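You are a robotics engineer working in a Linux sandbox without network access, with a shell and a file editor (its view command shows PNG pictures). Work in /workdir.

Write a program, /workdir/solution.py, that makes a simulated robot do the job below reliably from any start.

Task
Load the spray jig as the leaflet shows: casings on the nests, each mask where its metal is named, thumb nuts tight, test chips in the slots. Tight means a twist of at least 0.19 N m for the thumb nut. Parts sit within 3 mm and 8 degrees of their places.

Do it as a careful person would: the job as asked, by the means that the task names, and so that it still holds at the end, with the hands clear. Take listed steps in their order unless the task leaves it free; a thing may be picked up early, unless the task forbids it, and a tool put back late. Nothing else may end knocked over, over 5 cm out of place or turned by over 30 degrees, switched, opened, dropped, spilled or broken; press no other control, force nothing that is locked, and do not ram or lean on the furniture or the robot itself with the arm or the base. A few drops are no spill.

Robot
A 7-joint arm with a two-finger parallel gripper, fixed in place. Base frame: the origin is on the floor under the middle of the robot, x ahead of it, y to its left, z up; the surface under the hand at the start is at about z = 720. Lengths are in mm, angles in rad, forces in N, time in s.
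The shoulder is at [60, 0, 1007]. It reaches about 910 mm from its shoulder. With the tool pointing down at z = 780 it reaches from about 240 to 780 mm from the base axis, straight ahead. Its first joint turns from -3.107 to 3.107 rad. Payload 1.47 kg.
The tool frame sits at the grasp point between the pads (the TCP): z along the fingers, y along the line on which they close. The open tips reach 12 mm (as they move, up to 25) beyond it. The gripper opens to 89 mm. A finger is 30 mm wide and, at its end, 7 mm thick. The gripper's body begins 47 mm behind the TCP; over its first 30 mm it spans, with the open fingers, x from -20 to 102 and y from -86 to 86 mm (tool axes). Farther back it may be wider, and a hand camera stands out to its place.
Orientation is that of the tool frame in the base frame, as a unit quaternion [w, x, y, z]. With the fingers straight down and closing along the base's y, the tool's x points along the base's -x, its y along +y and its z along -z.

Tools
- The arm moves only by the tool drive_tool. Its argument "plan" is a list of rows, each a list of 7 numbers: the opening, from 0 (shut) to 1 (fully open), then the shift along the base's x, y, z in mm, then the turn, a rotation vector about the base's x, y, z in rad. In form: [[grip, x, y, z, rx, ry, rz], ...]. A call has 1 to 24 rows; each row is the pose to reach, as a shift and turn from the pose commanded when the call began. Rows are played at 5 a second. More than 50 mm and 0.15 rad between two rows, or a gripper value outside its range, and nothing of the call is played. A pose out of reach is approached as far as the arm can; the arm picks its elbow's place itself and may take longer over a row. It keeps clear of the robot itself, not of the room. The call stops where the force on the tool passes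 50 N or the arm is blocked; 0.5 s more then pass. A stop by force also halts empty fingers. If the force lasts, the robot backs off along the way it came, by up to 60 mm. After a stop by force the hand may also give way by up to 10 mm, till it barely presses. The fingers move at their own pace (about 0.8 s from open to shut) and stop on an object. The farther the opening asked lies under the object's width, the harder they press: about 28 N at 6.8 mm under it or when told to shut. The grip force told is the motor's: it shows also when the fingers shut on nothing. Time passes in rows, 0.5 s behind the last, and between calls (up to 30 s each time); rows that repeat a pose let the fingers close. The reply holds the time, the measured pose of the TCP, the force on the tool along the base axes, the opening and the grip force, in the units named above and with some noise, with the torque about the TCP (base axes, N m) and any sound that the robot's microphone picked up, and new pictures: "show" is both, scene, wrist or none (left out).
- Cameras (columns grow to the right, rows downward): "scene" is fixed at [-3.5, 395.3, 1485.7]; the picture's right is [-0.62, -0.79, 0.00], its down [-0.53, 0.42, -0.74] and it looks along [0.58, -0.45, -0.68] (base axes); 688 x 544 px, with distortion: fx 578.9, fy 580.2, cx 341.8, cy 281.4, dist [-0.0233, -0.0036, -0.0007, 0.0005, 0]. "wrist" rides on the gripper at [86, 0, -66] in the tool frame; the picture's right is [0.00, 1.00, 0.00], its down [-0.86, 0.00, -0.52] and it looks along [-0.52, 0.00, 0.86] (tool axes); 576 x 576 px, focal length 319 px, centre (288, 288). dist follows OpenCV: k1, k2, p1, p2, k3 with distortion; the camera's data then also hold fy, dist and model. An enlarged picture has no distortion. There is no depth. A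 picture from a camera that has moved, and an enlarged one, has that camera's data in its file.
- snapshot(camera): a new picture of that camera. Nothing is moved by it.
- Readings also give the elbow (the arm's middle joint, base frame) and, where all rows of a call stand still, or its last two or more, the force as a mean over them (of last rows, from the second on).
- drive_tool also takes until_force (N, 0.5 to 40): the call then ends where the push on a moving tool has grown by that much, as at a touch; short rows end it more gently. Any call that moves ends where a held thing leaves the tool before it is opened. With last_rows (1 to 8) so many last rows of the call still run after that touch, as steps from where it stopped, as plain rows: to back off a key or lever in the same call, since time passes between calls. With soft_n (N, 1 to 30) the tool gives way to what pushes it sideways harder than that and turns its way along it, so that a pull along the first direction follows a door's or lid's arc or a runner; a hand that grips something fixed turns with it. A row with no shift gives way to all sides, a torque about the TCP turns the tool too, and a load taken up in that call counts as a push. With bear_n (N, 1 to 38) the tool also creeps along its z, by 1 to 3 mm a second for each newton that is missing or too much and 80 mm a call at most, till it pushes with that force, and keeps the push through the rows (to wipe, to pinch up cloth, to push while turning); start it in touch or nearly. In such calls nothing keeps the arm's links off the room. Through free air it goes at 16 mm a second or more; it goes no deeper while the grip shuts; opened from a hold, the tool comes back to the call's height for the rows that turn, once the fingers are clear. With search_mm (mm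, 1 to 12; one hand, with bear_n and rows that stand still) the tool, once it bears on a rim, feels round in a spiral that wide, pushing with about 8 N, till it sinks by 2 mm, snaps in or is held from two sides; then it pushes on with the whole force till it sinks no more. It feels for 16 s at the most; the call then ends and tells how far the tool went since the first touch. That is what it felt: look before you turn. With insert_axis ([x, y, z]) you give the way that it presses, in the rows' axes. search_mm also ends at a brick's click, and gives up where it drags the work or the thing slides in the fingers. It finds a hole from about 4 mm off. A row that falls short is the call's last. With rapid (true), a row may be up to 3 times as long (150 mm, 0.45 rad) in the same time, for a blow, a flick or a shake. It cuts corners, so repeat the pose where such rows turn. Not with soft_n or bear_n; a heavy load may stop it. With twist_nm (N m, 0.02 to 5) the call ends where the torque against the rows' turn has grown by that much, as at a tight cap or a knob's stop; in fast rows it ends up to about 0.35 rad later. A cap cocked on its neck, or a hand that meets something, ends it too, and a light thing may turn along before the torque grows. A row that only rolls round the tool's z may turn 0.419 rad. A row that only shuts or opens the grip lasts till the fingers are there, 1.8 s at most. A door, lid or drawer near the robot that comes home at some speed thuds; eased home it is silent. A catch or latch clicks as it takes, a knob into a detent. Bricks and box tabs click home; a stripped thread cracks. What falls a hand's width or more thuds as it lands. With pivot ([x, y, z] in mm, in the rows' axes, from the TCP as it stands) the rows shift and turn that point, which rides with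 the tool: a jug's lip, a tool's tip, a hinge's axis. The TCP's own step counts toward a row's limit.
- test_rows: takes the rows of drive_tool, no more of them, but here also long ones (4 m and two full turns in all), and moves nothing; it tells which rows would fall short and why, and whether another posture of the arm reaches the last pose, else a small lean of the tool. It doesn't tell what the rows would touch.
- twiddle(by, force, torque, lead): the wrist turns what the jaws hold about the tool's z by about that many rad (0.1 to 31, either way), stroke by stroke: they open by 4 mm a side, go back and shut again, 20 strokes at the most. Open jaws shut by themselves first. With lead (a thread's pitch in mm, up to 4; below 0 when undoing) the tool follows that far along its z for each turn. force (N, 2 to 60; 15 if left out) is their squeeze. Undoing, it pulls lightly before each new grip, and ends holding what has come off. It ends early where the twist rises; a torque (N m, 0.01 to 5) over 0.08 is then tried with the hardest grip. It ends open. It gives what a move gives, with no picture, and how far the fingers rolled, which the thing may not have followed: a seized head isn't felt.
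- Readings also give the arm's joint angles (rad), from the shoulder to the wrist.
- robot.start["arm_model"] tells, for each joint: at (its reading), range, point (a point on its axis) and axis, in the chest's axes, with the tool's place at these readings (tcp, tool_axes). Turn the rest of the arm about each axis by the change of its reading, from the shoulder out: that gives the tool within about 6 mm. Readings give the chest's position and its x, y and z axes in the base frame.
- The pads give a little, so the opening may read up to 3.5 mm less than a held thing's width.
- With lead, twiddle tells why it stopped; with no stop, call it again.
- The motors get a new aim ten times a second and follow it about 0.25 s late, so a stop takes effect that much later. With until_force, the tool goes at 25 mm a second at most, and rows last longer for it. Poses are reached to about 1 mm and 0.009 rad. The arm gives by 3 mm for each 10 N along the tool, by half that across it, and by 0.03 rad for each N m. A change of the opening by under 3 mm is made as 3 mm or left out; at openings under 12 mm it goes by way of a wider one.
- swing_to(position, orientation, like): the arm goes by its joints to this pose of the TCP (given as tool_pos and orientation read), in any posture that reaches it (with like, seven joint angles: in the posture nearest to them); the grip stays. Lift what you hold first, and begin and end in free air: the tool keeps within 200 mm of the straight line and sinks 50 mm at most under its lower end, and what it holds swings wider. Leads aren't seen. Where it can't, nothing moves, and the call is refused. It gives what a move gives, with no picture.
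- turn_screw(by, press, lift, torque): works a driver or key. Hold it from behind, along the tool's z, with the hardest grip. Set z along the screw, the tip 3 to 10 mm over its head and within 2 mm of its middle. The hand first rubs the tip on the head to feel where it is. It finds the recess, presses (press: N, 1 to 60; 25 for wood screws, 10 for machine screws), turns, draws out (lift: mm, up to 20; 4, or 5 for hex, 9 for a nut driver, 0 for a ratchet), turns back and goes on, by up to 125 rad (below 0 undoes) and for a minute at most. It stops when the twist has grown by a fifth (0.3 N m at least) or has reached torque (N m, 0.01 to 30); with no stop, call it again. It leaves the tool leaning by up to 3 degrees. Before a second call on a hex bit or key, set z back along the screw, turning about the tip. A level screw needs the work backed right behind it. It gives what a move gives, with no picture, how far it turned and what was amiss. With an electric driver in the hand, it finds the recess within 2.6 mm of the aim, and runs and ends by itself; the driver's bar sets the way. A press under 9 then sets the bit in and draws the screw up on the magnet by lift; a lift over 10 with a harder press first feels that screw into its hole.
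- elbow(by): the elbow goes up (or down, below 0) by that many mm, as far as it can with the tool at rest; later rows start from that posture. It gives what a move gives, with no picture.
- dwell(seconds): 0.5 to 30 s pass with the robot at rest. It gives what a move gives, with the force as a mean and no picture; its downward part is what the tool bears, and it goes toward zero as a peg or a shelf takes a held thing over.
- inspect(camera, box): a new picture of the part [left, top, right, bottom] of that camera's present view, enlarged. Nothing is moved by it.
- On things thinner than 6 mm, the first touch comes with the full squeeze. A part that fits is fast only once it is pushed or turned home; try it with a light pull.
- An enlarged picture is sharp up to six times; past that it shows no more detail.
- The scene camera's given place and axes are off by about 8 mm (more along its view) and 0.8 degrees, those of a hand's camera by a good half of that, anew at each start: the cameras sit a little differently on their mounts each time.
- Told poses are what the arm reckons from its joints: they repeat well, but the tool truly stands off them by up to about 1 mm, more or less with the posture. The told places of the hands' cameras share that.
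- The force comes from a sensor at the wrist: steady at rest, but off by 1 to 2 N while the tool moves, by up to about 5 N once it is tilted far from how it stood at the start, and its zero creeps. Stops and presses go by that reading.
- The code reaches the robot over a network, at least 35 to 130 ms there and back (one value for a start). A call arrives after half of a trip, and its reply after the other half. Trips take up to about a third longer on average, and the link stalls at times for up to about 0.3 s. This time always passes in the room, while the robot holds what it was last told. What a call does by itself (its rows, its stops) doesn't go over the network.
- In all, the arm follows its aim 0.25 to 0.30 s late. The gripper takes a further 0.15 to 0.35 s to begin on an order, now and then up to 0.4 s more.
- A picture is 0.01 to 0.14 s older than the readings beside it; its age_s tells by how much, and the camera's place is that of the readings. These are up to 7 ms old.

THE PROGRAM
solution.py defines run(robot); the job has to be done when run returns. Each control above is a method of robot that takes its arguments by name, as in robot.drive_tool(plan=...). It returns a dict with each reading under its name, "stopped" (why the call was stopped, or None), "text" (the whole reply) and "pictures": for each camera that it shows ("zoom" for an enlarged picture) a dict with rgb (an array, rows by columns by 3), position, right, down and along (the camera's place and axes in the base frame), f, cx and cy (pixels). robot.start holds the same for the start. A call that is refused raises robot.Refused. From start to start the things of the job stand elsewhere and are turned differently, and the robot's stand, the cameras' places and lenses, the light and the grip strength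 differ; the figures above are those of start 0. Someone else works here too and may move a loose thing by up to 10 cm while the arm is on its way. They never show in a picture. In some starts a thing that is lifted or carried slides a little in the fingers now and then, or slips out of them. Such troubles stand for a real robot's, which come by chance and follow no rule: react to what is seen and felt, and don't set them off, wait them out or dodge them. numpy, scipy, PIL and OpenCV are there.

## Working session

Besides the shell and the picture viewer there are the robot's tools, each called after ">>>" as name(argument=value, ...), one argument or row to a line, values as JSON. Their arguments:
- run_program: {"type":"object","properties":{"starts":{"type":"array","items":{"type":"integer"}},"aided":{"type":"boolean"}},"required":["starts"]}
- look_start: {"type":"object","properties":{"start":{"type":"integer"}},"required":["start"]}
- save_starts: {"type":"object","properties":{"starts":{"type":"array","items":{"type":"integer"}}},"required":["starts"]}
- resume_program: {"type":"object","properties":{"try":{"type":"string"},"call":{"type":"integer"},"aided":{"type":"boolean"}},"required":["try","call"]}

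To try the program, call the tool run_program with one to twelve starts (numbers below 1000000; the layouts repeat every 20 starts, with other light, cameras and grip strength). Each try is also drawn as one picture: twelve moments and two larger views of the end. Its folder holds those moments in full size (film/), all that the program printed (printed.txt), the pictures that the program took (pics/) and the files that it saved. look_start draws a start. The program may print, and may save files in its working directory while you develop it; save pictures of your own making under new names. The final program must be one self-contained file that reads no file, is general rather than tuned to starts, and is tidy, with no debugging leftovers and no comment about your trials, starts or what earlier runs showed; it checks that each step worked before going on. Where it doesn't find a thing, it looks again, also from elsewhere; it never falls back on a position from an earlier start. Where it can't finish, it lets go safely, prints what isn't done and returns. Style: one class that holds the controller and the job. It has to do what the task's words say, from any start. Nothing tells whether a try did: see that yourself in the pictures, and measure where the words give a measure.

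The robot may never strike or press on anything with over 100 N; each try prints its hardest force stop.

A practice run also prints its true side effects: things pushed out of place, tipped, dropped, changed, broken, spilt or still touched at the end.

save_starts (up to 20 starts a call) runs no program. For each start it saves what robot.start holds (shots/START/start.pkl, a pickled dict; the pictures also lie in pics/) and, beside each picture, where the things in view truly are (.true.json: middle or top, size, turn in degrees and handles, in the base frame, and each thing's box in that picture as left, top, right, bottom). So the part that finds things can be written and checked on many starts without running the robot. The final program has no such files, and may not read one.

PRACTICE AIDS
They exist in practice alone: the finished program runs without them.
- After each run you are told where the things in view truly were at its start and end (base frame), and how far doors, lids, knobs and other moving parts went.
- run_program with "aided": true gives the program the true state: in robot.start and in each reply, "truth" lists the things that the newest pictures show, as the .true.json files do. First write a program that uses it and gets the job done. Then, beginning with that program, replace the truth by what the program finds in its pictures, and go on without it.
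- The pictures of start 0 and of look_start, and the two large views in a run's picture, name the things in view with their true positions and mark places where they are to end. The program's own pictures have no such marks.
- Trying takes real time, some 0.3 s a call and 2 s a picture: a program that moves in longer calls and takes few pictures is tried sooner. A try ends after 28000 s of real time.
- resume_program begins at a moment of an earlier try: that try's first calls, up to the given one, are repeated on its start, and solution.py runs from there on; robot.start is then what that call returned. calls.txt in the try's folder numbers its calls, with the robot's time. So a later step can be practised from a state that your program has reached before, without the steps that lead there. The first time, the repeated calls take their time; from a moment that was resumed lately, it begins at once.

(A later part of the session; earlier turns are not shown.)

View /workdir/work/v.png

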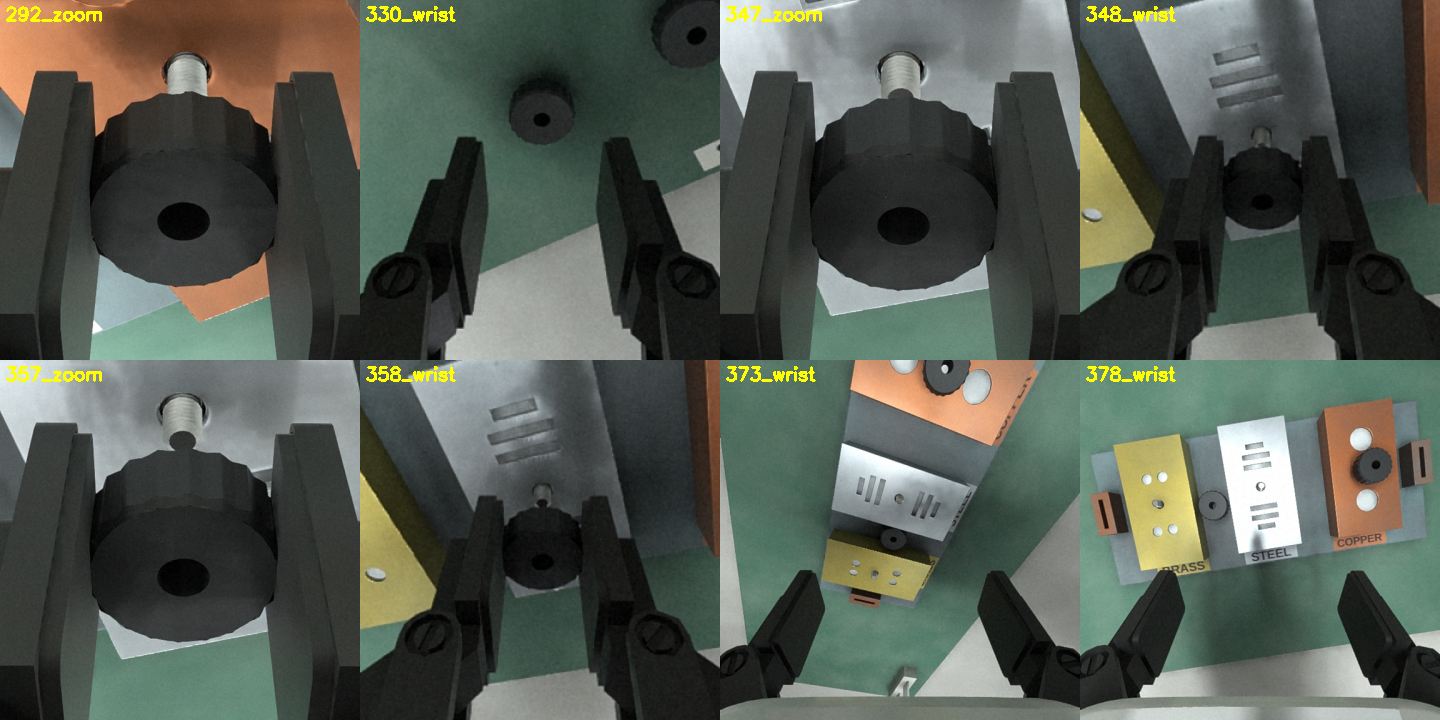

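```bash
cd /workdir; ls -la work | head -80; wc -l work/vis.py work/ctl.py solution.py
```

```text
total 15504
drwxr-xr-x 2 agent agent    4096 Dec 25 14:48 .
drwxr-xr-x 7 agent agent    4096 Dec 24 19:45 ..
-rw-r--r-- 1 agent agent   10260 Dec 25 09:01 _state.py
-rw-r--r-- 1 agent agent    2907 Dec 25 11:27 _x.py
-rw-r--r-- 1 agent agent   22034 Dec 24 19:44 all.txt
-rw-r--r-- 1 agent agent    2125 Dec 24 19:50 ba.py
-rw-r--r-- 1 agent agent    2171 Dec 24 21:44 base.py
-rw-r--r-- 1 agent agent    2843 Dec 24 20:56 cal.pkl
-rw-r--r-- 1 agent agent    1320 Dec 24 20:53 col.py
-rw-r--r-- 1 agent agent     675 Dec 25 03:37 crop.py
-rw-r--r-- 1 agent agent   61718 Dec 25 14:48 ctl.py
-rw-r--r-- 1 agent agent   50381 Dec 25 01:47 ctl_021.py
-rw-r--r-- 1 agent agent   54282 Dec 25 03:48 ctl_025.py
-rw-r--r-- 1 agent agent   57403 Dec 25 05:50 ctl_030.py
-rw-r--r-- 1 agent agent   58564 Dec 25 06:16 ctl_033.py
-rw-r--r-- 1 agent agent   58905 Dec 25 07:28 ctl_036.py
-rw-r--r-- 1 agent agent   60590 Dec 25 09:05 ctl_041.py
-rw-r--r-- 1 agent agent   61124 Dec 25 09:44 ctl_042.py
-rw-r--r-- 1 agent agent   61124 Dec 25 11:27 ctl_046.py
-rw-r--r-- 1 agent agent   61235 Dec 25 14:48 ctl_048.py
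-rw-r--r-- 1 agent agent     367 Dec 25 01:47 ed.py
-rw-r--r-- 1 agent agent     231 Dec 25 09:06 ev.sh
-rw-r--r-- 1 agent agent    3593 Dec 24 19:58 exp1.py
-rw-r--r-- 1 agent agent     850 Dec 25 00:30 exp10.py
-rw-r--r-- 1 agent agent     186 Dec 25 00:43 exp11.py
-rw-r--r-- 1 agent agent    2618 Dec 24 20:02 exp2.py
-rw-r--r-- 1 agent agent     587 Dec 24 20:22 exp3.py
-rw-r--r-- 1 agent agent    5696 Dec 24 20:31 exp4.py
-rw-r--r-- 1 agent agent    1016 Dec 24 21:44 exp5.py
-rw-r--r-- 1 agent agent     541 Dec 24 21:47 exp6.py
-rw-r--r-- 1 agent agent     870 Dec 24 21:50 exp7.py
-rw-r--r-- 1 agent agent     719 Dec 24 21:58 exp8.py
-rw-r--r-- 1 agent agent     581 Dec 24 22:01 exp9.py
-rw-r--r-- 1 agent agent     614 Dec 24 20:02 exph.py
-rw-r--r-- 1 agent agent    2640 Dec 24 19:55 fitjig.py
-rw-r--r-- 1 agent agent    3042 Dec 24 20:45 fitparts.py
-rw-r--r-- 1 agent agent    2517 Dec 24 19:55 geo.py
-rw-r--r-- 1 agent agent    2859 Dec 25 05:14 h_drop.py
-rw-r--r-- 1 agent agent     398 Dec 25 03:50 h_lim.py
-rw-r--r-- 1 agent agent       8 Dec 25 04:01 h_none.py
-rw-r--r-- 1 agent agent     362 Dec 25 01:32 h_one.py
-rw-r--r-- 1 agent agent    1670 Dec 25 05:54 h_piv.py
-rw-r--r-- 1 agent agent     418 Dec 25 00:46 h_verify.py
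-rw-r--r-- 1 agent agent    6800 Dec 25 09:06 harness.py
-rw-r--r-- 1 agent agent    1144 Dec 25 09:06 lib.py
-rw-r--r-- 1 agent agent 2111953 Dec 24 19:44 m0.png
-rw-r--r-- 1 agent agent 2063853 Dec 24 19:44 m1.png
-rw-r--r-- 1 agent agent 1941671 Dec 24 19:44 m2.png
-rw-r--r-- 1 agent agent 2005239 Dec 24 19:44 m3.png
-rw-r--r-- 1 agent agent 1961237 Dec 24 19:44 m4.png
-rw-r--r-- 1 agent agent     171 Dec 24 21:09 mk.sh
-rw-r--r-- 1 agent agent     853 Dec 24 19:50 mont.py
-rw-r--r-- 1 agent agent    1711 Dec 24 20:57 off.py
-rw-r--r-- 1 agent agent    1160 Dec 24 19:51 rect.py
-rw-r--r-- 1 agent agent     259 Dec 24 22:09 res.sh
-rw-r--r-- 1 agent agent    1174 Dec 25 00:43 show.py
-rw-r--r-- 1 agent agent    1080 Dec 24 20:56 t1.py
-rw-r--r-- 1 agent agent     926 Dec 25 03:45 t10.py
-rw-r--r-- 1 agent agent    1549 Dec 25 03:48 t11.py
-rw-r--r-- 1 agent agent    1281 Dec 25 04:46 t12.py
-rw-r--r-- 1 agent agent    1093 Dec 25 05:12 t13.py
-rw-r--r-- 1 agent agent     575 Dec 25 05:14 t14.py
-rw-r--r-- 1 agent agent     689 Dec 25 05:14 t15.py
-rw-r--r-- 1 agent agent     432 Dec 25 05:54 t16.py
-rw-r--r-- 1 agent agent     944 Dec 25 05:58 t17.py
-rw-r--r-- 1 agent agent    1187 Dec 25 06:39 t18.py
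-rw-r--r-- 1 agent agent    1719 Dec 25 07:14 t19.py
-rw-r--r-- 1 agent agent    1828 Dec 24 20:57 t2.py
-rw-r--r-- 1 agent agent    1120 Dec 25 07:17 t20.py
-rw-r--r-- 1 agent agent     885 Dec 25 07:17 t21.py
-rw-r--r-- 1 agent agent    1129 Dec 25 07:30 t22.py
-rw-r--r-- 1 agent agent    1399 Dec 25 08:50 t23.py
-rw-r--r-- 1 agent agent    1232 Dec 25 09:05 t24.py
-rw-r--r-- 1 agent agent    1380 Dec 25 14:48 t25.py
-rw-r--r-- 1 agent agent    1312 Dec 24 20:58 t3.py
-rw-r--r-- 1 agent agent    1450 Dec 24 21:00 t4.py
-rw-r--r-- 1 agent agent    1397 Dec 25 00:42 t5.py
-rw-r--r-- 1 agent agent    1253 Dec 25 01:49 t6.py
-rw-r--r-- 1 agent agent     962 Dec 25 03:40 t7.py
   457 work/vis.py
  1158 work/ctl.py
  1607 solution.py
  3222 total
```

```bash
cd /workdir; sed -n 1,420p work/ctl.py
```

```text
# ---------------------------------------------------------------- the robot at work

FULL_OPENING = 89.0
ROOM_TO_GRIP = 10.0      # how much wider than a part the jaws open
ROOM_TO_LET_GO = 6.0
WRIST_BACK = 247.0       # from the TCP to the middle of the wrist
WRIST_REACH = 700.0      # from the shoulder to the wrist, with the arm stretched
WRIST_NEAR = 360.0       # and with the arm folded
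TABLE_HEIGHT = 720.0     # as told; the mat's level is measured along with the jig
MAT_THICKNESS = 8.0
CELL = 2.0               # of the height map
FINAL_TWISTS = (0.34, 0.32, 0.3)     # N m, well over the 0.19 asked for; the lower ones for a weak grip
NUT_WIDTH = 26.0
THREAD_RUN = 6.0         # from where a nut catches down to the mask
MOST_MISHAPS = 30
PLAN_LIMITS = (5.2, 7.5, np.inf)     # a plan that costs more gives way to one with a stopover
TURNED_OVER = pose(turn=np.pi * X)
SEARCH_REACH = 70.0      # how far round a spot a part is sought from close by
# Where a part is tried in turn, ahead of and beside the place that the camera gives.
SEARCH_PATTERN = ((0, 0), (0, 0), (1, 0), (-1, 0), (0, 1), (0, -1), (2, 0), (-2, 0), (3, 0), (-3, 0))


def heading_of(tool):
    """The level direction in which the hand's camera stands out."""
    return np.arctan2(tool[..., 0, 1], -tool[..., 1, 1])


def hand_pose(position, heading, lean):
    """Fingers down, then leaning so that the camera's side rises."""
    out = towards(heading)
    return frame(position, np.cross(out, Z), np.sin(lean) * out - np.cos(lean) * Z)


def wrist_of(tool):
    return tool[..., :3, 3] - WRIST_BACK * tool[..., :3, 2]


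def solids_of(thing):
    return [apply(thing.pose, solid) for solid in thing.kind.solids]


def pose_of(seat):
    return seat.base.pose @ seat.offset if seat.base else seat.offset


def make_seat(kind, base, offset, depth=0.0):
    """A place for a part, on the jig or the holder, or (with no base) on the mat. The part is
    guided over the last depth mm of its way down."""
    return SimpleNamespace(kind=kind, base=base, offset=offset, depth=depth, done=False)


def make_goal(seat, turn, cost=0.0):
    return SimpleNamespace(seat=seat, turn=turn, pose=pose_of(seat) @ turn, cost=cost)


def lies_flat(part):
    return np.ptp(apply(part.pose, part.kind.points)[:, 2]) < 7


def on_its_nose(kind, placed):
    return kind is CASING and placed[2, 0] < -0.7


def holds_on(kind, placed):
    """Each grip on a part in this pose, with each pose of the tool that can take it."""
    holds = []
    for hold, side in product(kind.grips, (1, -1)):
        across = side * placed[:3, :3] @ hold.axis
        if abs(across[2]) < 0.7:
            plumb = frame(apply(placed, hold.centre), across, across * across[2] - Z)
            holds += [(hold, plumb @ pose(turn=lean * Y)) for lean in np.arange(-0.64, 1.3, 0.08)]
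    return holds


def bites(hold, tool, placed):
    """Shifts of the tool, in its own axes, that put the pads on the part; the best come first."""
    tip = reach_of_tips(hold.width)
    shifts = lattice((-4, 0, -tip - 4), (4, 0, -tip + 12), 1) * (3, 1, 1)
    wall = apply(inv(tool) @ placed, hold.wall) - shifts[:, None]
    bitten = hold.length * ((np.abs(wall[..., 0]) < 15) & (wall[..., 2] < tip)).mean(axis=1)
    costs = 0.25 * np.maximum(10 - bitten, 0) + 0.03 * (hold.length - bitten) + 0.03 * np.abs(shifts[:, 0])
    costs += 0.004 * shifts[:, 2] + 0.1
    return [SimpleNamespace(shift=shifts[i], cost=costs[i]) for i in np.argsort(costs) if bitten[i] > 2.5]


def clear_bites(options, width, room, tool, height, gap):
    """Those of the bites with which the hand, shut or opened by room, stays so far over the height map."""
    if not options:
        return []
    points = apply(tool, np.vstack([hand_points(width), hand_points(width + room)]))
    shifts = np.array([bite.shift for bite in options]) @ tool[:3, :3].T
    points = points[points[:, 2] < height(points).max() + 45] + shifts[:, None]
    gaps = (points[..., 2] - height(points)).min(axis=1, initial=99)
    return [bite for bite, least in zip(options, gaps) if least > gap]


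class JigLoader:
    """Finds the jig and the parts, and moves the parts onto it one by one.

    A step that goes wrong raises RuntimeError; the job then takes stock and tries again.
    """

    def __init__(self, robot):
        self.robot = robot
        self.reading = robot.start
        self.aim = self.tool
        self.opening = FULL_OPENING
        self.shoulder = np.array(robot.start["chest position"]) + 60 * X
        self.mount = inv(self.tool) @ self.told_camera(robot.start["pictures"]["wrist"])
        self.level = TABLE_HEIGHT + MAT_THICKNESS
        self.mat = None
        self.jig = self.holder = None
        self.seats, self.holder_seats, self.parts = [], [], []
        self.bare = []
        self.tried = []
        self.held = None
        self.astray = None
        self.mishaps = 0
        self.random = np.random.default_rng(0)

    # ------------------------------------------------------------ the job

    def run(self):
        try:
            self.find_mat()
            self.find_jig()
            self.take_stock()
            self.work()
        except Exception as trouble:
            print("Giving up:", trouble)
        self.finish()

    def work(self):
        """Fill the seats stage by stage; check the jig after each stage and after each mishap."""
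        checked = STAGES[0]
        while True:
            try:
                if self.astray:
                    self.recover()
                stage = next((stage for stage in STAGES if self.open_seats(stage)), "done")
                stray = next((part for part in self.parts
                              if not part.seat and self.over_jig(part.pose, part.kind.radius / 2)), None)
                if stray:
                    # A mask that has landed on the jig may have shifted casings, so it is laid aside.
                    self.transfer(stray, [] if stage == "mask" else self.open_seats(stage))
                elif stage != checked:
                    self.check_jig()
                    checked = stage
                elif stage == "done":
                    return
                else:
                    self.do_step(self.open_seats(stage))
            except (RuntimeError, self.robot.Refused) as trouble:
                print("Trying again:", trouble)
                self.mishaps += 1
                if self.mishaps > MOST_MISHAPS:
                    raise
                self.astray, checked = self.astray or SimpleNamespace(kind=None), None

    def open_seats(self, stage):
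        return [seat for seat in self.seats if seat.kind.name.endswith(stage) and not seat.done]

    def do_step(self, seats):
        for seat in seats:
            if self.part_on(seat):
                self.screw_down(self.part_on(seat))
                return
        loose = [part for part in self.parts
                 if any(seat.kind is part.kind for seat in seats) and not self.is_loaded(part)]
        if not loose:
            raise RuntimeError(f"no {seats[0].kind.name} is in sight")
        part = min(loose, key=lambda part: norm(part.pose[:2, 3] - self.jig.pose[:2, 3])
                   + self.random.uniform(0, 5 * self.mishaps))
        self.transfer(part, seats)

    def transfer(self, part, seats):
        """Put a part on one of the seats that suits it, or else down beside the jig."""
        plan = self.plan(part, [seat for seat in seats if seat.kind is part.kind and not self.part_on(seat)])
        self.pick(part, plan)
        self.put(plan.goal.seat, plan.goal.turn)

    def is_loaded(self, part):
        return part.seat is not None and part.seat.base is self.jig

    def over_jig(self, placed, margin=0):
        at = apply(inv(self.jig.pose), placed[:3, 3])
        return np.all((at > JIG.points.min(axis=0) - margin)[:2] & (at < JIG.points.max(axis=0) + margin)[:2])

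    def part_on(self, seat):
        return next((part for part in self.parts if part.seat is seat), None)

    def check_jig(self):
        """See from above that every part on the jig that is not covered still sits in its place."""
        view = self.look_at(self.jig.pose[:3, 3], 250, lean=0.45)
        self.follow(self.jig, view)
        for part in filter(self.is_loaded, self.parts):
            points = apply(part.pose, part.kind.points)
            hidden = np.mean(self.height_map(2, but=part)(points) > points[:, 2].max())
            if hidden < 0.25 and not self.sits(part, view):
                self.lose(part, f"a {part.kind.name} is off its place")

    def lose(self, part, reason):
        """Forget a part, note where to look for it, and break off the present step."""
        if part.seat:
            part.seat.done = False
        self.parts = [other for other in self.parts if other is not part]
        self.astray = part
        raise RuntimeError(reason)

    def recover(self):
        self.free_hand()
        lost, self.astray = self.astray, None
        if not (lost.kind and self.search_near(lost.kind, lost.pose[:3, 3])):
            self.take_stock()

    def free_hand(self):
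        """Set down whatever is held, and get the open hand up and clear."""
        if self.held:
            self.set_aside()
        self.jaws(min(max(self.opening, self.reading["opening"] + 6), FULL_OPENING))
        self.move(nudged(self.aim, max(0, self.level + 95 - self.aim[2, 3]) * Z), 20)

    def finish(self):
        try:
            self.free_hand()
            if self.jig:
                self.travel(self.viewpoint(self.jig.pose[:3, 3], 330))
        except (RuntimeError, self.robot.Refused) as trouble:
            print("The hand could not be cleared:", trouble)
        missing = [seat.kind.name for seat in self.seats if not seat.done]
        if missing or not self.seats:
            print("Not done:", ", ".join(missing) or "anything")
        else:
            print("The jig is loaded.")

    # ------------------------------------------------------------ moving

    @property
    def tool(self):
        w, x, y, z = self.reading["orientation"]
        return pose(self.reading["tool_pos"], Rotation.from_quat([x, y, z, w]).as_rotvec())

    def drive(self, poses, **options):
        """Play the poses as rows. Tells whether the tool got to the last of them."""
        for first in range(0, len(poses), 20):
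            batch = poses[first:first + 20]
            rows = [[self.opening / FULL_OPENING, *(goal - self.aim)[:3, 3].tolist(),
                     *turn_of(goal @ inv(self.aim)).tolist()] for goal in batch]
            self.reading = self.robot.drive_tool(plan=rows, **options)
            miss, twist = (self.tool - batch[-1])[:3, 3], turn_of(self.tool @ inv(batch[-1]))
            arrived = not self.reading["stopped"] and norm(miss) < 5 and norm(twist) < 0.05
            steered = arrived and "bear_n" not in options
            self.aim = nudged(batch[-1], 0.25 * miss, 0.25 * twist) if steered else self.tool
            self.check_held()
            if not arrived:
                return False
        return True

    def check_held(self):
        if self.held and self.reading["opening"] < self.held.width - 5.5:
            part, inside, self.held = self.held.part, self.held.inside, None
            part.pose = self.tool @ inside
            self.lose(part, f"the {part.kind.name} slipped out of the fingers")

    def blend(self, start, goal):
        """The poses on the way to goal, by share; the wrist turns the way it has room for."""
        swing = wrapped(self.bearing(goal) - self.bearing(start))
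        spin = wrapped(heading_of(goal) - heading_of(start))
        roll = self.reading["joint angles"][6] + wrapped(
            self.bearing(start) - self.bearing(self.aim) - heading_of(start) + heading_of(self.aim))
        if abs(spin) > 0.3:
            spin = min((spin + extra for extra in (0, 2 * np.pi, -2 * np.pi)),
                       key=lambda spin: abs(roll + swing - spin))
        tilt = turn_of(pose(turn=-spin * Z) @ goal @ inv(start))
        shift = (goal - start)[:3, 3]

        def at(share):
            return nudged(nudged(start, share * shift, share * tilt), turn=share * spin * Z)

        return at, abs(spin) + norm(tilt)

    def bearing(self, tool):
        out = wrist_of(tool) - self.shoulder
        return np.arctan2(out[..., 1], out[..., 0])

    def stretch(self, tool):
        return norm(wrist_of(tool) - self.shoulder, axis=-1)

    def rows_to(self, goal, step):
        at, turn = self.blend(self.aim, goal)
        count = int(max(norm((goal - self.aim)[:3, 3]) / step, turn / 0.135)) + 1
        return [at((row + 1) / count) for row in range(count)]

    def move(self, goal, step=40):
        for _ in range(2):
            if self.drive(self.rows_to(goal, step) + [goal]):
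                return
            if self.reading["stopped"]:
                break
        raise RuntimeError(self.reading["stopped"] or "the arm fell short of a pose")

    def square_up(self):
        """If the arm has wound itself up, lift the hand high and swing into the plain posture."""
        first, _, upper_arm, _, forearm, wrist, _ = self.reading["joint angles"]
        if abs(first) < 2 and abs(upper_arm) < 0.6 and abs(forearm) < 2 and wrist > 0:
            return
        self.drive(self.rows_to(nudged(self.aim, max(0, self.level + 230 - self.aim[2, 3]) * Z), 30))
        goal = self.viewpoint(self.mat.mean(axis=0), 330)
        bearing = float(self.bearing(goal))
        x, y, z, w = Rotation.from_matrix(goal[:3, :3]).as_quat().tolist()
        with suppress(self.robot.Refused):
            self.reading = self.robot.swing_to(position=goal[:3, 3].tolist(), orientation=[w, x, y, z],
                                               like=[bearing, 0.2, 0, 1.7, 0, 1.3, bearing])
            self.aim = self.tool

    def feel_to(self, goal, step=2.0, force=4):
        """Move slowly till something is touched. Tells how far from the goal the tool ended."""
        self.drive(self.rows_to(goal, step), until_force=force)
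        return norm((self.tool - goal)[:3, 3])

    def jaws(self, opening):
        self.opening = float(opening)
        self.drive([self.aim] * 2)

    def strain(self, tools):
        """How awkward tool poses are for the arm; infinite where it cannot take them."""
        stretch, out = self.stretch(tools), (wrist_of(tools) - self.shoulder) * (1, 1, 0)
        spread = norm(out, axis=-1)
        tilt = np.arccos(np.clip(-tools[..., 2, 2], -1, 1))
        roll = np.abs(wrapped(heading_of(tools) - self.bearing(tools)))
        cost = tilt * (1 + tilt) + 4 * np.abs(tools[..., 2, 1]) + 0.15 * roll ** 2
        cost += (np.maximum(stretch - WRIST_REACH + 15, 0) + np.maximum(WRIST_NEAR - spread, 0)) / 50
        # Fingers in line with the forearm may flip the wrist, and a low camera sees badly.
        cost += 15 * np.maximum((tools[..., :3, 2] * unit(out)).sum(axis=-1) - 0.4, 0)
        cost += 8 * np.maximum(-tools[..., 2, 0] - 0.4, 0)
        possible = (stretch < WRIST_REACH) & (spread > WRIST_NEAR - 80) & (roll < 2.25) & (tilt < 1.25)
        return np.where(possible, cost, np.inf)

    def things(self):
        return [thing for thing in (self.jig, self.holder, *self.parts) if thing]

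    def part_solids(self):
        return [solid for part in self.parts for solid in solids_of(part)]

    def height_map(self, margin, but=None):
        """A function that gives the top of whatever stands within margin of points. A margin
        below 0 shrinks things instead."""
        corner = self.mat.min(axis=0)[:2] - 300
        top = np.full(((self.mat.max(axis=0)[:2] + 300 - corner) / CELL).astype(int)[::-1],
                      self.level - MAT_THICKNESS, np.float32)
        bodies = [apply(thing.pose, body) for thing in self.things() if thing is not but
                  for body in thing.kind.solids + [loop for loop, _ in thing.kind.marks]]
        bodies.sort(key=lambda body: body[:, 2].max())
        for body in [self.mat * (1, 1, 0) + self.level * Z] + bodies:
            cells = ((body[:, :2] - corner) / CELL).round().astype(np.int32)
            cv2.fillConvexPoly(top, cv2.convexHull(cells), max(float(body[:, 2].max()), self.level))
        # The leaflet leans away behind the mat.
        behind = corner[0] + CELL * np.arange(top.shape[1]) - self.mat[:, 0].max() - 15
        top = np.maximum(top, self.level + np.minimum(2.5 * behind, 160).astype(np.float32))
        disc = cv2.getStructuringElement(cv2.MORPH_ELLIPSE, (2 * round(abs(margin) / CELL) + 1,) * 2)
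        top = cv2.dilate(top, disc) if margin > 0 else cv2.erode(top, disc)

        def height(points):
            cells = ((points[..., :2] - corner) / CELL + 0.5).astype(int)
            cells = np.clip(cells, 0, np.array(top.shape[::-1]) - 1)
            return top[cells[..., 1], cells[..., 0]]

        return height

    def lowest(self, tool, cloud, height):
        """The least height of the TCP at which the cloud, given in the tool's axes, is clear."""
        points = apply(tool, cloud)
        return tool[2, 3] + (height(points) - points[:, 2]).max()

    def travel(self, goal):
        """Take the empty hand to a pose, well over everything on the way."""
        self.square_up()
        rows = self.rows_to(goal, 40)
        height, cloud = self.height_map(12), hand_points(self.opening)
        safe = max(self.lowest(row, cloud, height) for row in [self.aim] + rows) + 25
        for end in (self.aim, goal):
            if end[2, 3] < safe - 1:
                self.move(nudged(end, (safe - end[2, 3]) * Z))
        self.move(goal)

    def carry(self, goal):
        """Take the held part to just over the goal: low, and round things rather than over them."""
        height = self.height_map(6, but=self.held.part)
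        load = apply(self.held.inside, self.held.part.kind.body)
        cloud = np.vstack([hand_points(self.held.width), load])
        start = self.aim
        at, _ = self.blend(start, goal)

        def leg(first, last):
            count = int(max(norm((last - first)[:2, 3]) / 9, 10 * norm(turn_of(last @ inv(first))))) + 2
            way, _ = self.blend(first, last)
            tools = [way(share) for share in np.linspace(0, 1, count)]
            z = max(self.lowest(tool, cloud, height) for tool in tools) + 10
            stretch = self.stretch(np.array([nudged(tool, (z - tool[2, 3]) * Z) for tool in tools]))
            awkward = np.maximum(stretch - WRIST_REACH - 3, WRIST_NEAR - stretch).clip(0).max()
            drop = z + apply(last, cloud)[:, 2].min() - last[2, 3] - self.level
            clutter = np.mean([height(apply(tool, load)) > self.level + 5 for tool in tools])
            cost = (norm((last - first)[:2, 3]) + 15) * (1 + (drop / 15) ** 2 + 30 * clutter)
            return SimpleNamespace(end=last, z=z, cost=cost + 1e4 * awkward)

        def detours(middle, share):
            return [nudged(at(share), (middle - at(share))[:3, 3] + offset)
                    for radius in (55, 90, 130, 170) for offset in arc((0, 0), radius, 0, 0, 315, 8)]

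        routes = [[leg(start, goal)]]
        exits = sorted((leg(start, via) for via in detours(start, 0.1)), key=lambda way: way.cost)[:6]
        for last in sorted((SimpleNamespace(via=via, way=leg(via, goal)) for via in detours(goal, 1)),
                           key=lambda entry: entry.way.cost)[:6]:
            routes.append([leg(start, last.via), last.way])
            routes += [[first, leg(first.end, last.via), last.way] for first in exits]
        for way in min(routes, key=lambda route: sum(way.cost for way in route)):
            for end, step in ((self.aim, 12), (way.end, 28)):
                self.move(nudged(end, (way.z - end[2, 3]) * Z), step)
```

```bash
cd /workdir; sed -n 420,800p work/ctl.py
```

```text
                self.move(nudged(end, (way.z - end[2, 3]) * Z), step)
        self.move(nudged(goal, (self.lowest(goal, cloud, height) + 8 - goal[2, 3]) * Z), 12)

    # ------------------------------------------------------------ looking

    @staticmethod
    def told_camera(picture):
        return frame(picture["position"], np.array(picture["down"]), np.array(picture["along"]))

    def look(self, box=None):
        """A picture from the hand, or an enlarged part of it; the hand itself is blanked out."""
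        if box is None:
            picture = self.robot.snapshot(camera="wrist")["pictures"]["wrist"]
        else:
            picture = self.robot.inspect(camera="wrist", box=box)["pictures"]["zoom"]
        view = make_view(picture, self.tool @ self.mount)
        view.tool = self.tool
        hand = hand_solids(self.reading["opening"] - 2)
        return without(view, [apply(self.tool, solid) for solid in hand])

    def viewpoint(self, point, distance, heading=0.0, lean=0.3):
        """The tool's pose for looking at a point, or the nearest to it within reach."""
        tool = hand_pose((0, 0, 0), heading, lean)
        gaze = (tool @ self.mount)[:3, :3] @ unit(np.array([0, -0.24, 1]))
        tool[:3, 3] = point - distance * gaze - (tool @ self.mount)[:3, 3]
        tool[2, 3] = max(tool[2, 3], self.level + 100)
        if self.stretch(tool) < WRIST_NEAR and lean > -0.3:
            return self.viewpoint(point, distance, heading, lean - 0.05)
        while self.stretch(tool) > WRIST_REACH - 10:
            tool[:3, 3] += 5 * unit(self.shoulder - tool[:3, 3]) * (1, 1, 0)
        return tool

    def look_at(self, point, distance, heading=0.0, lean=0.3):
        self.travel(self.viewpoint(point, distance, heading, lean))
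        return self.look()

    def mat_in(self, views):
        """The corners of the rectangle round the mat's green in these views."""
        points = []
        for view in views:
            green = cv2.morphologyEx(greens(view) * view.clear, cv2.MORPH_OPEN, np.ones((5, 5), np.uint8))
            count, labels, stats, _ = cv2.connectedComponentsWithStats(green)
            areas = stats[:, cv2.CC_STAT_AREA] * (np.arange(count) > 0)
            rows, columns = np.nonzero((areas > max(0.15 * areas.max(), 500))[labels])
            points.append(onto_level(view, np.column_stack([columns, rows]), self.level))
        points = np.vstack(points)[:, :2].astype(np.float32)
        points = points[norm(points, axis=1) < 1100]
        if len(points) < 500:
            return None
        return np.column_stack([cv2.boxPoints(cv2.minAreaRect(points)), np.full(4, self.level)])

    def find_mat(self):
        picture = self.robot.start["pictures"]["scene"]
        self.mat = self.mat_in([make_view(picture, self.told_camera(picture))])
        if self.mat is None:
            # Take what lies within reach ahead, and let the hand's camera go over it.
            self.mat = rectangle((self.shoulder[0] + 520, 0), 200, 430, self.level)
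        self.jaws(FULL_OPENING)
        self.drive(self.rows_to(self.viewpoint(self.mat.mean(axis=0), 330), 40))

    def overview(self, shift=(0, 0, 0), lean=0.3):
        """Pictures from high over the mat, from one end of it to the other."""
        length = max((self.mat[1] - self.mat[0], self.mat[2] - self.mat[1]), key=norm)
        spots = [self.mat.mean(axis=0) + share * length + shift for share in (-0.29, 0, 0.29)]
        if norm(spots[0] - self.aim[:3, 3]) > norm(spots[-1] - self.aim[:3, 3]):
            spots.reverse()
        if self.opening < FULL_OPENING:
            self.jaws(FULL_OPENING)
        return [self.look_at(spot, 330, lean=lean) for spot in spots]

    def find_jig(self):
        """Find the jig, and use it to measure how the hand's camera truly sits on its mount."""
        for shift in (0 * X, -70 * X, 40 * X):
            views = self.overview(shift)
            best = SimpleNamespace(score=0)
            for view, rise in product(views, (-20, 0, 20)):
                spot = onto_level(view, view.centre * (1, 0.76), self.level + rise)[0]
                _, guess = scan(view, JIG, [pose(spot, yaw * Z) for yaw in np.arange(0, np.pi, 0.06)], 150)[0]
                for turn in spins(2):
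                    found, score = refine([view], JIG, guess @ turn, (10, 10, 15, 0.01, 0.01, 0.05), 6)
                    if score > best.score:
                        level = frame(found[:3, 3], found[:3, 1], Z)
                        best = SimpleNamespace(score=score, pose=level, view=view)
            if best.score > 0.7 and self.calibrate(best.pose, views):
                for view in views:
                    view.camera = view.tool @ self.mount
                self.mat = self.mat_in(views)
                self.lay_out_seats(best.view)
                return
        raise RuntimeError("the jig was not found")

    def calibrate(self, jig, overview):
        views = overview + [self.look_at(jig[:3, 3], 215, heading, lean)
                            for heading, lean in ((-1.4, 0), (0, 0.42), (0, -0.25), (1.4, 0))]
        mount = self.mount

        def placing(index, values):
            camera = views[index].tool @ mount @ pose(values[4:7], values[7:])
            return inv(camera) @ nudged(jig, values[:3], values[3] * Z)

        spread = (10, 10, 15, 0.03, 6, 6, 6, 0.012, 0.012, 0.012)
        for reach in (14, 6, 2):
            values, score = adjust(views, JIG, placing, spread, reach)
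            jig, mount = nudged(jig, values[:3], values[3] * Z), mount @ pose(values[4:7], values[7:])
        if score < 0.75:
            return False
        self.mount, self.level = mount, jig[2, 3]
        self.jig = SimpleNamespace(kind=JIG, pose=jig)
        return True

    def lay_out_seats(self, view):
        """Each station's label has the colour of the metal that it names."""
        labels = [colour_of(view, [apply(self.jig.pose, rectangle((LABEL_X, y), 5, 24, 10.2))])
                  for y in STATIONS]
        masks = min(permutations(MASKS), key=lambda order: sum(
            norm(label[1:] - mask.colour[1:3]) for label, mask in zip(labels, order)))
        for y, mask in zip(STATIONS, masks):
            self.seats += [make_seat(CASING, self.jig, pose(y * Y) @ turn @ pose((28, 0, 22)), 10.5)
                           for turn in spins(2)]
            self.seats += [make_seat(mask, self.jig, pose((0, y, 21)), 19),
                           make_seat(NUT, self.jig, pose((0, y, 46)), 1.5)]
        self.seats += [make_seat(CHIP, self.jig, pose((0, y, 32)), 13.7) for y in SLOTS]

    def follow(self, base, view):
        """Bring the pose of the jig or the holder, and of what sits on it, up to date."""
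        view = without(view, self.part_solids())
        fits = [refine([view], base.kind, nudged(base.pose, shift), (1.5, 1.5, 0.3, 0, 0, 0.008), 2.5)
                for shift in (0 * X, *arc((0, 0), 3, 0, 0, 300, 6))]
        found, score = max(fits, key=lambda fit: fit[1] - 0.03 * norm((fit[0] - base.pose)[:3, 3]))
        if score < 0.45:
            return
        for part in self.parts:
            if part.seat and part.seat.base is base:
                part.pose = found @ inv(base.pose) @ part.pose
        base.pose = found

    def candidates(self, view, kind, guesses, spacing=50):
        """Spots in the view where the thing's colour and outline show: (score, pose), best first."""
        alike = (colour_gap(colours(view), kind.colour) < 2) * view.clear.astype(np.float32)
        alike = cv2.dilate(cv2.blur(alike, (13, 13)), np.ones((spacing, spacing), np.uint8))
        found = []
        for spot in lattice(self.mat.min(axis=0) - (100, 75, 0), self.mat.max(axis=0) + (25, 75, 0), spacing):
            if sample(alike, project(view, spot)[None, None], cv2.BORDER_CONSTANT)[0, 0] > 0.4:
                score, guess = scan(view, kind, [nudged(guess, spot) for guess in guesses], 0.58 * spacing)[0]
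                colour = colour_of(view, [apply(guess, kind.points)])
                if score > 0.45 and colour_gap(colour, kind.colour) < 2.6:
                    found.append((score, guess))
        return sorted(found, key=lambda entry: -entry[0])

    def is_new(self, kind, found):
        """Whether a thing could stand so without being inside one that is known."""
        cores = [apply(inv(found), thing.pose[:3, 3]) for thing in (self.holder, *self.parts) if thing]
        return all(np.any(np.abs(core) > kind.points.max(axis=0) + 2) for core in cores)

    def find_upright(self, views, kind, count):
        """Poses of up to count things of a kind that stand upright beside the jig."""
        guesses = [resting(kind, -Z, yaw, 0 * Z) for yaw in yaws(kind)]
        entries = [(score, guess, view) for view in views
                   for score, guess in self.candidates(view, kind, guesses)]
        poses, needed = [], min(kind.sure - 0.06, 0.69)
        for score, guess, view in sorted(entries, key=lambda entry: -entry[0]):
            if len(poses) == count or score < needed or self.over_jig(guess) or not self.is_new(kind, guess):
                continue
            if all(norm((guess - other)[:3, 3]) > 22 for other in poses):
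                found, score = refine([view], kind, guess, (5, 5, 0, 0, 0, 0.15), 4)
                if score > needed:
                    poses.append(found)
        return poses

    def lacking(self, kind):
        return sum(seat.kind is kind for seat in self.seats) - sum(part.kind is kind for part in self.parts)

    def take_stock(self):
        """Find anew every part that is not on the jig; look from elsewhere while any is lacking."""
        self.parts = [part for part in self.parts if self.is_loaded(part) or part.inspected]
        for shift, lean in ((0 * X, 0.3), (-110 * X, 0.3), (50 * X, 0.55)):
            views = self.overview(shift, lean)
            self.find_jig_again(views[1])
            self.find_holder(views)
            for kind in (*MASKS, CASING, NUT):
                if self.lacking(kind):
                    for found in self.find_upright(views, kind, self.lacking(kind)):
                        self.add_part(kind, found)
            for kind in (*MASKS, CASING, NUT, CHIP):
                if self.lacking(kind):
                    self.search_odd(views, kind)
                for y in (-100, 0, 100):
                    if self.lacking(kind) and self.mishaps:
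                        self.search_near(kind, apply(self.jig.pose, y * Y))
            if not any(self.lacking(seat.kind) for seat in self.seats):
                # The first pictures, less the parts, tell later on what only looks like a part.
                self.bare = self.bare or [without(view, self.part_solids()) for view in views]
                return

    def find_jig_again(self, view):
        """Catch up with a jig that has been pushed farther than following it allows for."""
        view = without(view, self.part_solids())
        spread = (5, 5, 0, 0, 0, 0.05)
        before = refine([view], JIG, self.jig.pose, spread, 4)
        guesses = [nudged(self.jig.pose, turn=yaw * Z) for yaw in np.arange(-0.9, 0.9, 0.05)]
        _, guess = scan(view, JIG, guesses, 110)[0]
        found, score = max(before, refine([view], JIG, guess, spread, 6), key=lambda entry: entry[1])
        if score > 0.5:
            for part in self.parts:
                if self.is_loaded(part):
                    part.pose = found @ inv(self.jig.pose) @ part.pose
            self.jig.pose = found

    def find_holder(self, views):
        """Find the chips' holder, and see which of its slots have a chip."""
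        if not self.holder:
            for found in self.find_upright(views, HOLDER, 1):
                self.holder = SimpleNamespace(kind=HOLDER, pose=found)
                self.holder_seats = [make_seat(CHIP, self.holder, pose((x, 0, 14)), 15) for x in (-25, 25)]
        empty = [seat for seat in self.holder_seats if not self.part_on(seat)]
        if empty and self.lacking(CHIP):
            view = self.look_at(self.holder.pose[:3, 3], 190, lean=-0.15)
            self.follow(self.holder, view)
            for seat in empty:
                found, score = refine([view], CHIP_HEAD, pose_of(seat), (1, 1, 0, 0, 0, 0.03), 2)
                if score > 0.62 and self.lacking(CHIP):
                    self.add_part(CHIP, found, seat)

    def add_part(self, kind, found, seat=None, inspected=False):
        self.parts.append(SimpleNamespace(kind=kind, pose=found, seat=seat, inspected=inspected))

    def among_known(self, view, kind):
        """The view for seeking one more part of a kind: blind to the others of that kind, to the
        edges of all known things and to what these hide."""
        view = without(view, [solid for part in self.parts if part.kind is kind for solid in solids_of(part)])
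        view.ground = self.height_map(-2)
        for thing in self.things():
            points, _ = outline(thing.kind, apply(inv(thing.pose), view.camera[:3, 3]), 0.8)
            points = apply(thing.pose, points)
            for uv in np.clip(project(view, points[in_sight(view, points)]), -9, 4000):
                cv2.circle(view.clear, uv.round().astype(int).tolist(), 2, 0, -1)
        return view

    def search_odd(self, views, kind):
        """Look for parts that lie askew, upside down or on top of something."""
        guesses = all_ways(kind, 5 * Z)[::5]
        entries = [entry for view in views
                   for entry in self.candidates(self.among_known(view, kind), kind, guesses, 70)]
        tried = []
        for _, guess in sorted(entries, key=lambda entry: -entry[0]):
            spot = guess[:3, 3]
            if self.lacking(kind) and len(tried) < 3 and self.is_new(kind, guess) and all(
                    norm(spot - other) > 45 for other in tried):
                tried.append(spot)
                self.search_near(kind, spot)

    def search_near(self, kind, spot):
        """Look at a spot from three sides for a part that lies any way. Tells if it was found."""
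        spot = np.array([spot[0], spot[1], self.level + 10])
        if self.opening < FULL_OPENING:
            self.jaws(FULL_OPENING)
        ahead = np.arctan2(spot[1], spot[0])
        views = [self.look_at(spot, 190, ahead + heading, lean)
                 for heading, lean in ((-1.1, 0), (1.1, 0), (0, 0.45))]
        self.follow(self.jig, views[-1])
        views = [self.among_known(view, kind) for view in views]
        for seat in self.seats:
            near = norm(pose_of(seat)[:2, 3] - spot[:2]) < SEARCH_REACH
            if near and seat.kind is kind and not self.part_on(seat):
                start = nudged(pose_of(seat), -THREAD_RUN / 2 * (kind is NUT) * Z)
                found, score = refine(views, CHIP_HEAD if kind is CHIP else kind, start,
                                      (3, 3, 3, 0.1, 0.1, 0.1), 4)
                if score > 0.52 and self.is_seated(kind, found, seat):
                    self.add_part(kind, found, seat)
                    seat.done = kind is not NUT
                    return True
        found = self.identify(views, kind, spot)
        if found is not None:
            self.add_part(kind, self.laid_to_rest(views, kind, found), inspected=True)
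        return found is not None

    def laid_to_rest(self, views, kind, found):
        """The pose made level, if the part lies just about level on what is under it."""
        if kind is NUT and abs(found[2, 2]) < 0.95:
            # Of all the frames that fit a lying nut, take the one whose x points down.
            found = frame(found[:3, 3], np.cross(Z, found[:3, 2]), found[:3, 2])
        down = max((X, Y, Z, -X, -Y, -Z), key=lambda down: -found[2, :3] @ down)
        level = nudged(found, turn=np.cross(found[:3, :3] @ down, -Z))
        points = apply(level, kind.points)
        gap = points[:, 2].min() - self.height_map(0)(level[:3, 3])
        if -found[2, :3] @ down < np.cos(0.25) or abs(gap) > 3.5:
            return found
        level, score = refine(views, kind, nudged(level, -gap * Z), (3, 3, 0, 0, 0, 0.1), 2)
        return level if score > refine(views, kind, found, (1, 1, 0, 0, 0, 0.01), 1)[1] - 0.12 else found

    def identify(self, views, kind, spot):
        """The pose of a part near the spot that all the views bear out, or None."""
        ground, support = views[0].ground, self.height_map(2)
        ways = all_ways(kind, spot)

        def sightings(view, rise):
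            # Seen edge on, a chip would match any pair of lines.
            gaze = unit(spot - view.camera[:3, 3])
            guesses = [nudged(way, rise * Z) for way in ways if kind is not CHIP or abs(way[:3, 1] @ gaze) > 0.5]
            return [sunk_in(view, guess) for _, guess in scan(view, kind, guesses, SEARCH_REACH)[:40]]

        def sunk_in(view, guess):
            slides = np.arange(-80, 30, 1.5)[:, None] * unit((guess - view.camera)[:3, 3])
            points = apply(guess, kind.points) + slides[:, None]
            return nudged(guess, slides[np.argmax((points[..., 2] < ground(points)).any(axis=1))])

        def fitted(found):
            for span in (6, 2.5, 1.5):
                found, score = refine(views, kind, found, (5, 5, 5, 0.3, 0.3, 0.3), span)
            # It neither sinks in nor floats, has the right colour and was not there from the first.
            points, body = apply(found, kind.points), apply(found, kind.body)
            unrest = max((ground(points) - points[:, 2]).max(), (body[:, 2] - support(body)).min())
            colour = np.median([colour_of(view, [points]) for view in views], axis=0)
            before = max((refine([view], kind, found, (1, 1, 0, 0, 0, 0.02), 1.5)[1] for view in self.bare),
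                         default=0)
            score -= 0.04 * max(unrest - 2, 0) + (colour_gap(colour, kind.colour) > 3) + max(before - 0.45, 0)
            return SimpleNamespace(pose=found, score=score, merit=evidence(views, kind, found, score))

        # Over the jig, a part may lie as high as on top of a mask.
        rises = (0, 25) if self.over_jig(pose(spot), SEARCH_REACH) else (0,)
        trials = [trial for view, rise in product(views, rises) for trial in sightings(view, rise)]
        trials.sort(key=lambda trial: -sum(scan(view, kind, [trial], 5)[0][0] for view in views))
        fits = sorted(map(fitted, trials[:20]), key=lambda fit: -fit.score)
        # Turned over, or by a third, a part may look much the same.
        for turns in (spins(3)[1:], [TURNED_OVER]):
            fits += [fitted(sunk_in(views[-1], fit.pose @ turn)) for fit in fits[:3] for turn in turns]
            fits.sort(key=lambda fit: -fit.score)
        best = max(fits, key=lambda fit: fit.merit)
        # In the open a part shows all of its outline; against the jig some of it is lost.
        needed = 0.68 if self.over_jig(best.pose, kind.radius) else kind.sure
        return best.pose if fits[0].score > needed else None

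    def is_seated(self, kind, found, seat):
        wanted = pose_of(seat)
        if kind is NUT:
            # A nut may be anywhere along its thread.
            wanted = nudged(wanted, np.clip(found[2, 3] - wanted[2, 3], -THREAD_RUN, 0) * Z)
        distance, turn = misfit(kind, found, wanted)
        return distance < 2.5 and turn < 0.13

    def sits(self, part, view):
        """Whether the view shows the part in its seat."""
        kind = CHIP_HEAD if part.kind is CHIP else part.kind
        above = [solid for other in self.parts if other.pose[2, 3] > part.pose[2, 3] + 5
                 for solid in solids_of(other)]
        # One view tells little of a thin chip's tilt; its place and height tell enough.
        tilt = 0.015 if part.kind is CHIP else 0.04
        found, score = refine([without(view, above)], kind, part.pose, (2, 2, 0.7, tilt, tilt, 0.1), 3)
        return score > 0.55 and self.is_seated(part.kind, found, part.seat)

    def see_in_hand(self):
        """Measure how the held part lies in the fingers. Tells whether that succeeded."""
        held = self.held
        kind, expected = held.part.kind, self.tool @ held.inside
        wrist = self.robot.start["pictures"]["wrist"]
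        uv = project(make_view(wrist, self.tool @ self.mount), apply(expected, kind.points))
        half = int(min(np.ptp(uv, axis=0).max() / 2 + 30, 280))
        middle = np.clip((uv.min(axis=0) + uv.max(axis=0)) / 2, half, len(wrist["rgb"]) - half).astype(int)
        view = self.look([int(edge) for edge in (*(middle - half), *(middle + half))])
        across, along = self.tool[:3, 1], self.tool[:3, 2]
        guesses = [nudged(expected, slide * along, turn * across)
                   for slide in (0, 4, 8, -4) for turn in np.arange(-0.75, 0.8, 0.15)]
        starts = [expected] + [guess for _, guess in scan(view, kind, guesses, 9, along)[:4]]
        spread = np.array([2, 1, 2, 0.03, 0.08, 0.015 if kind is CHIP else 0.05])
        axes = frame(apply(expected, held.centre), across, across * across[2] - Z)
        fits = [refine([view], kind, start, spread, 2, axes) for start in starts]
        best = int(np.argmax([score + 0.05 * (index == 0) for index, (_, score) in enumerate(fits)]))
        found, score = fits[best]
        # A small part's size tells little of its distance, so a small level shift is not believed.
        shift, ray = apply(inv(axes) @ found, held.centre)[0], unit((found - view.camera)[:3, 3])
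        if (kind is NUT or kind is CHIP) and abs(shift) < 2.5 and abs(ray @ axes[:3, 0]) > 0.45:
            start = nudged(found, -shift * ray / (ray @ axes[:3, 0]))
            axes[:3, 3] = apply(start, held.centre)
            found, _ = refine([view], kind, start, spread * (0, 1, 1, 1, 1, 1), 1.5, axes)
        if score > 0.5:
            held.inside = inv(self.tool) @ found
        held.part.pose = self.tool @ held.inside
        return score > 0.5

    # ------------------------------------------------------------ planning
```

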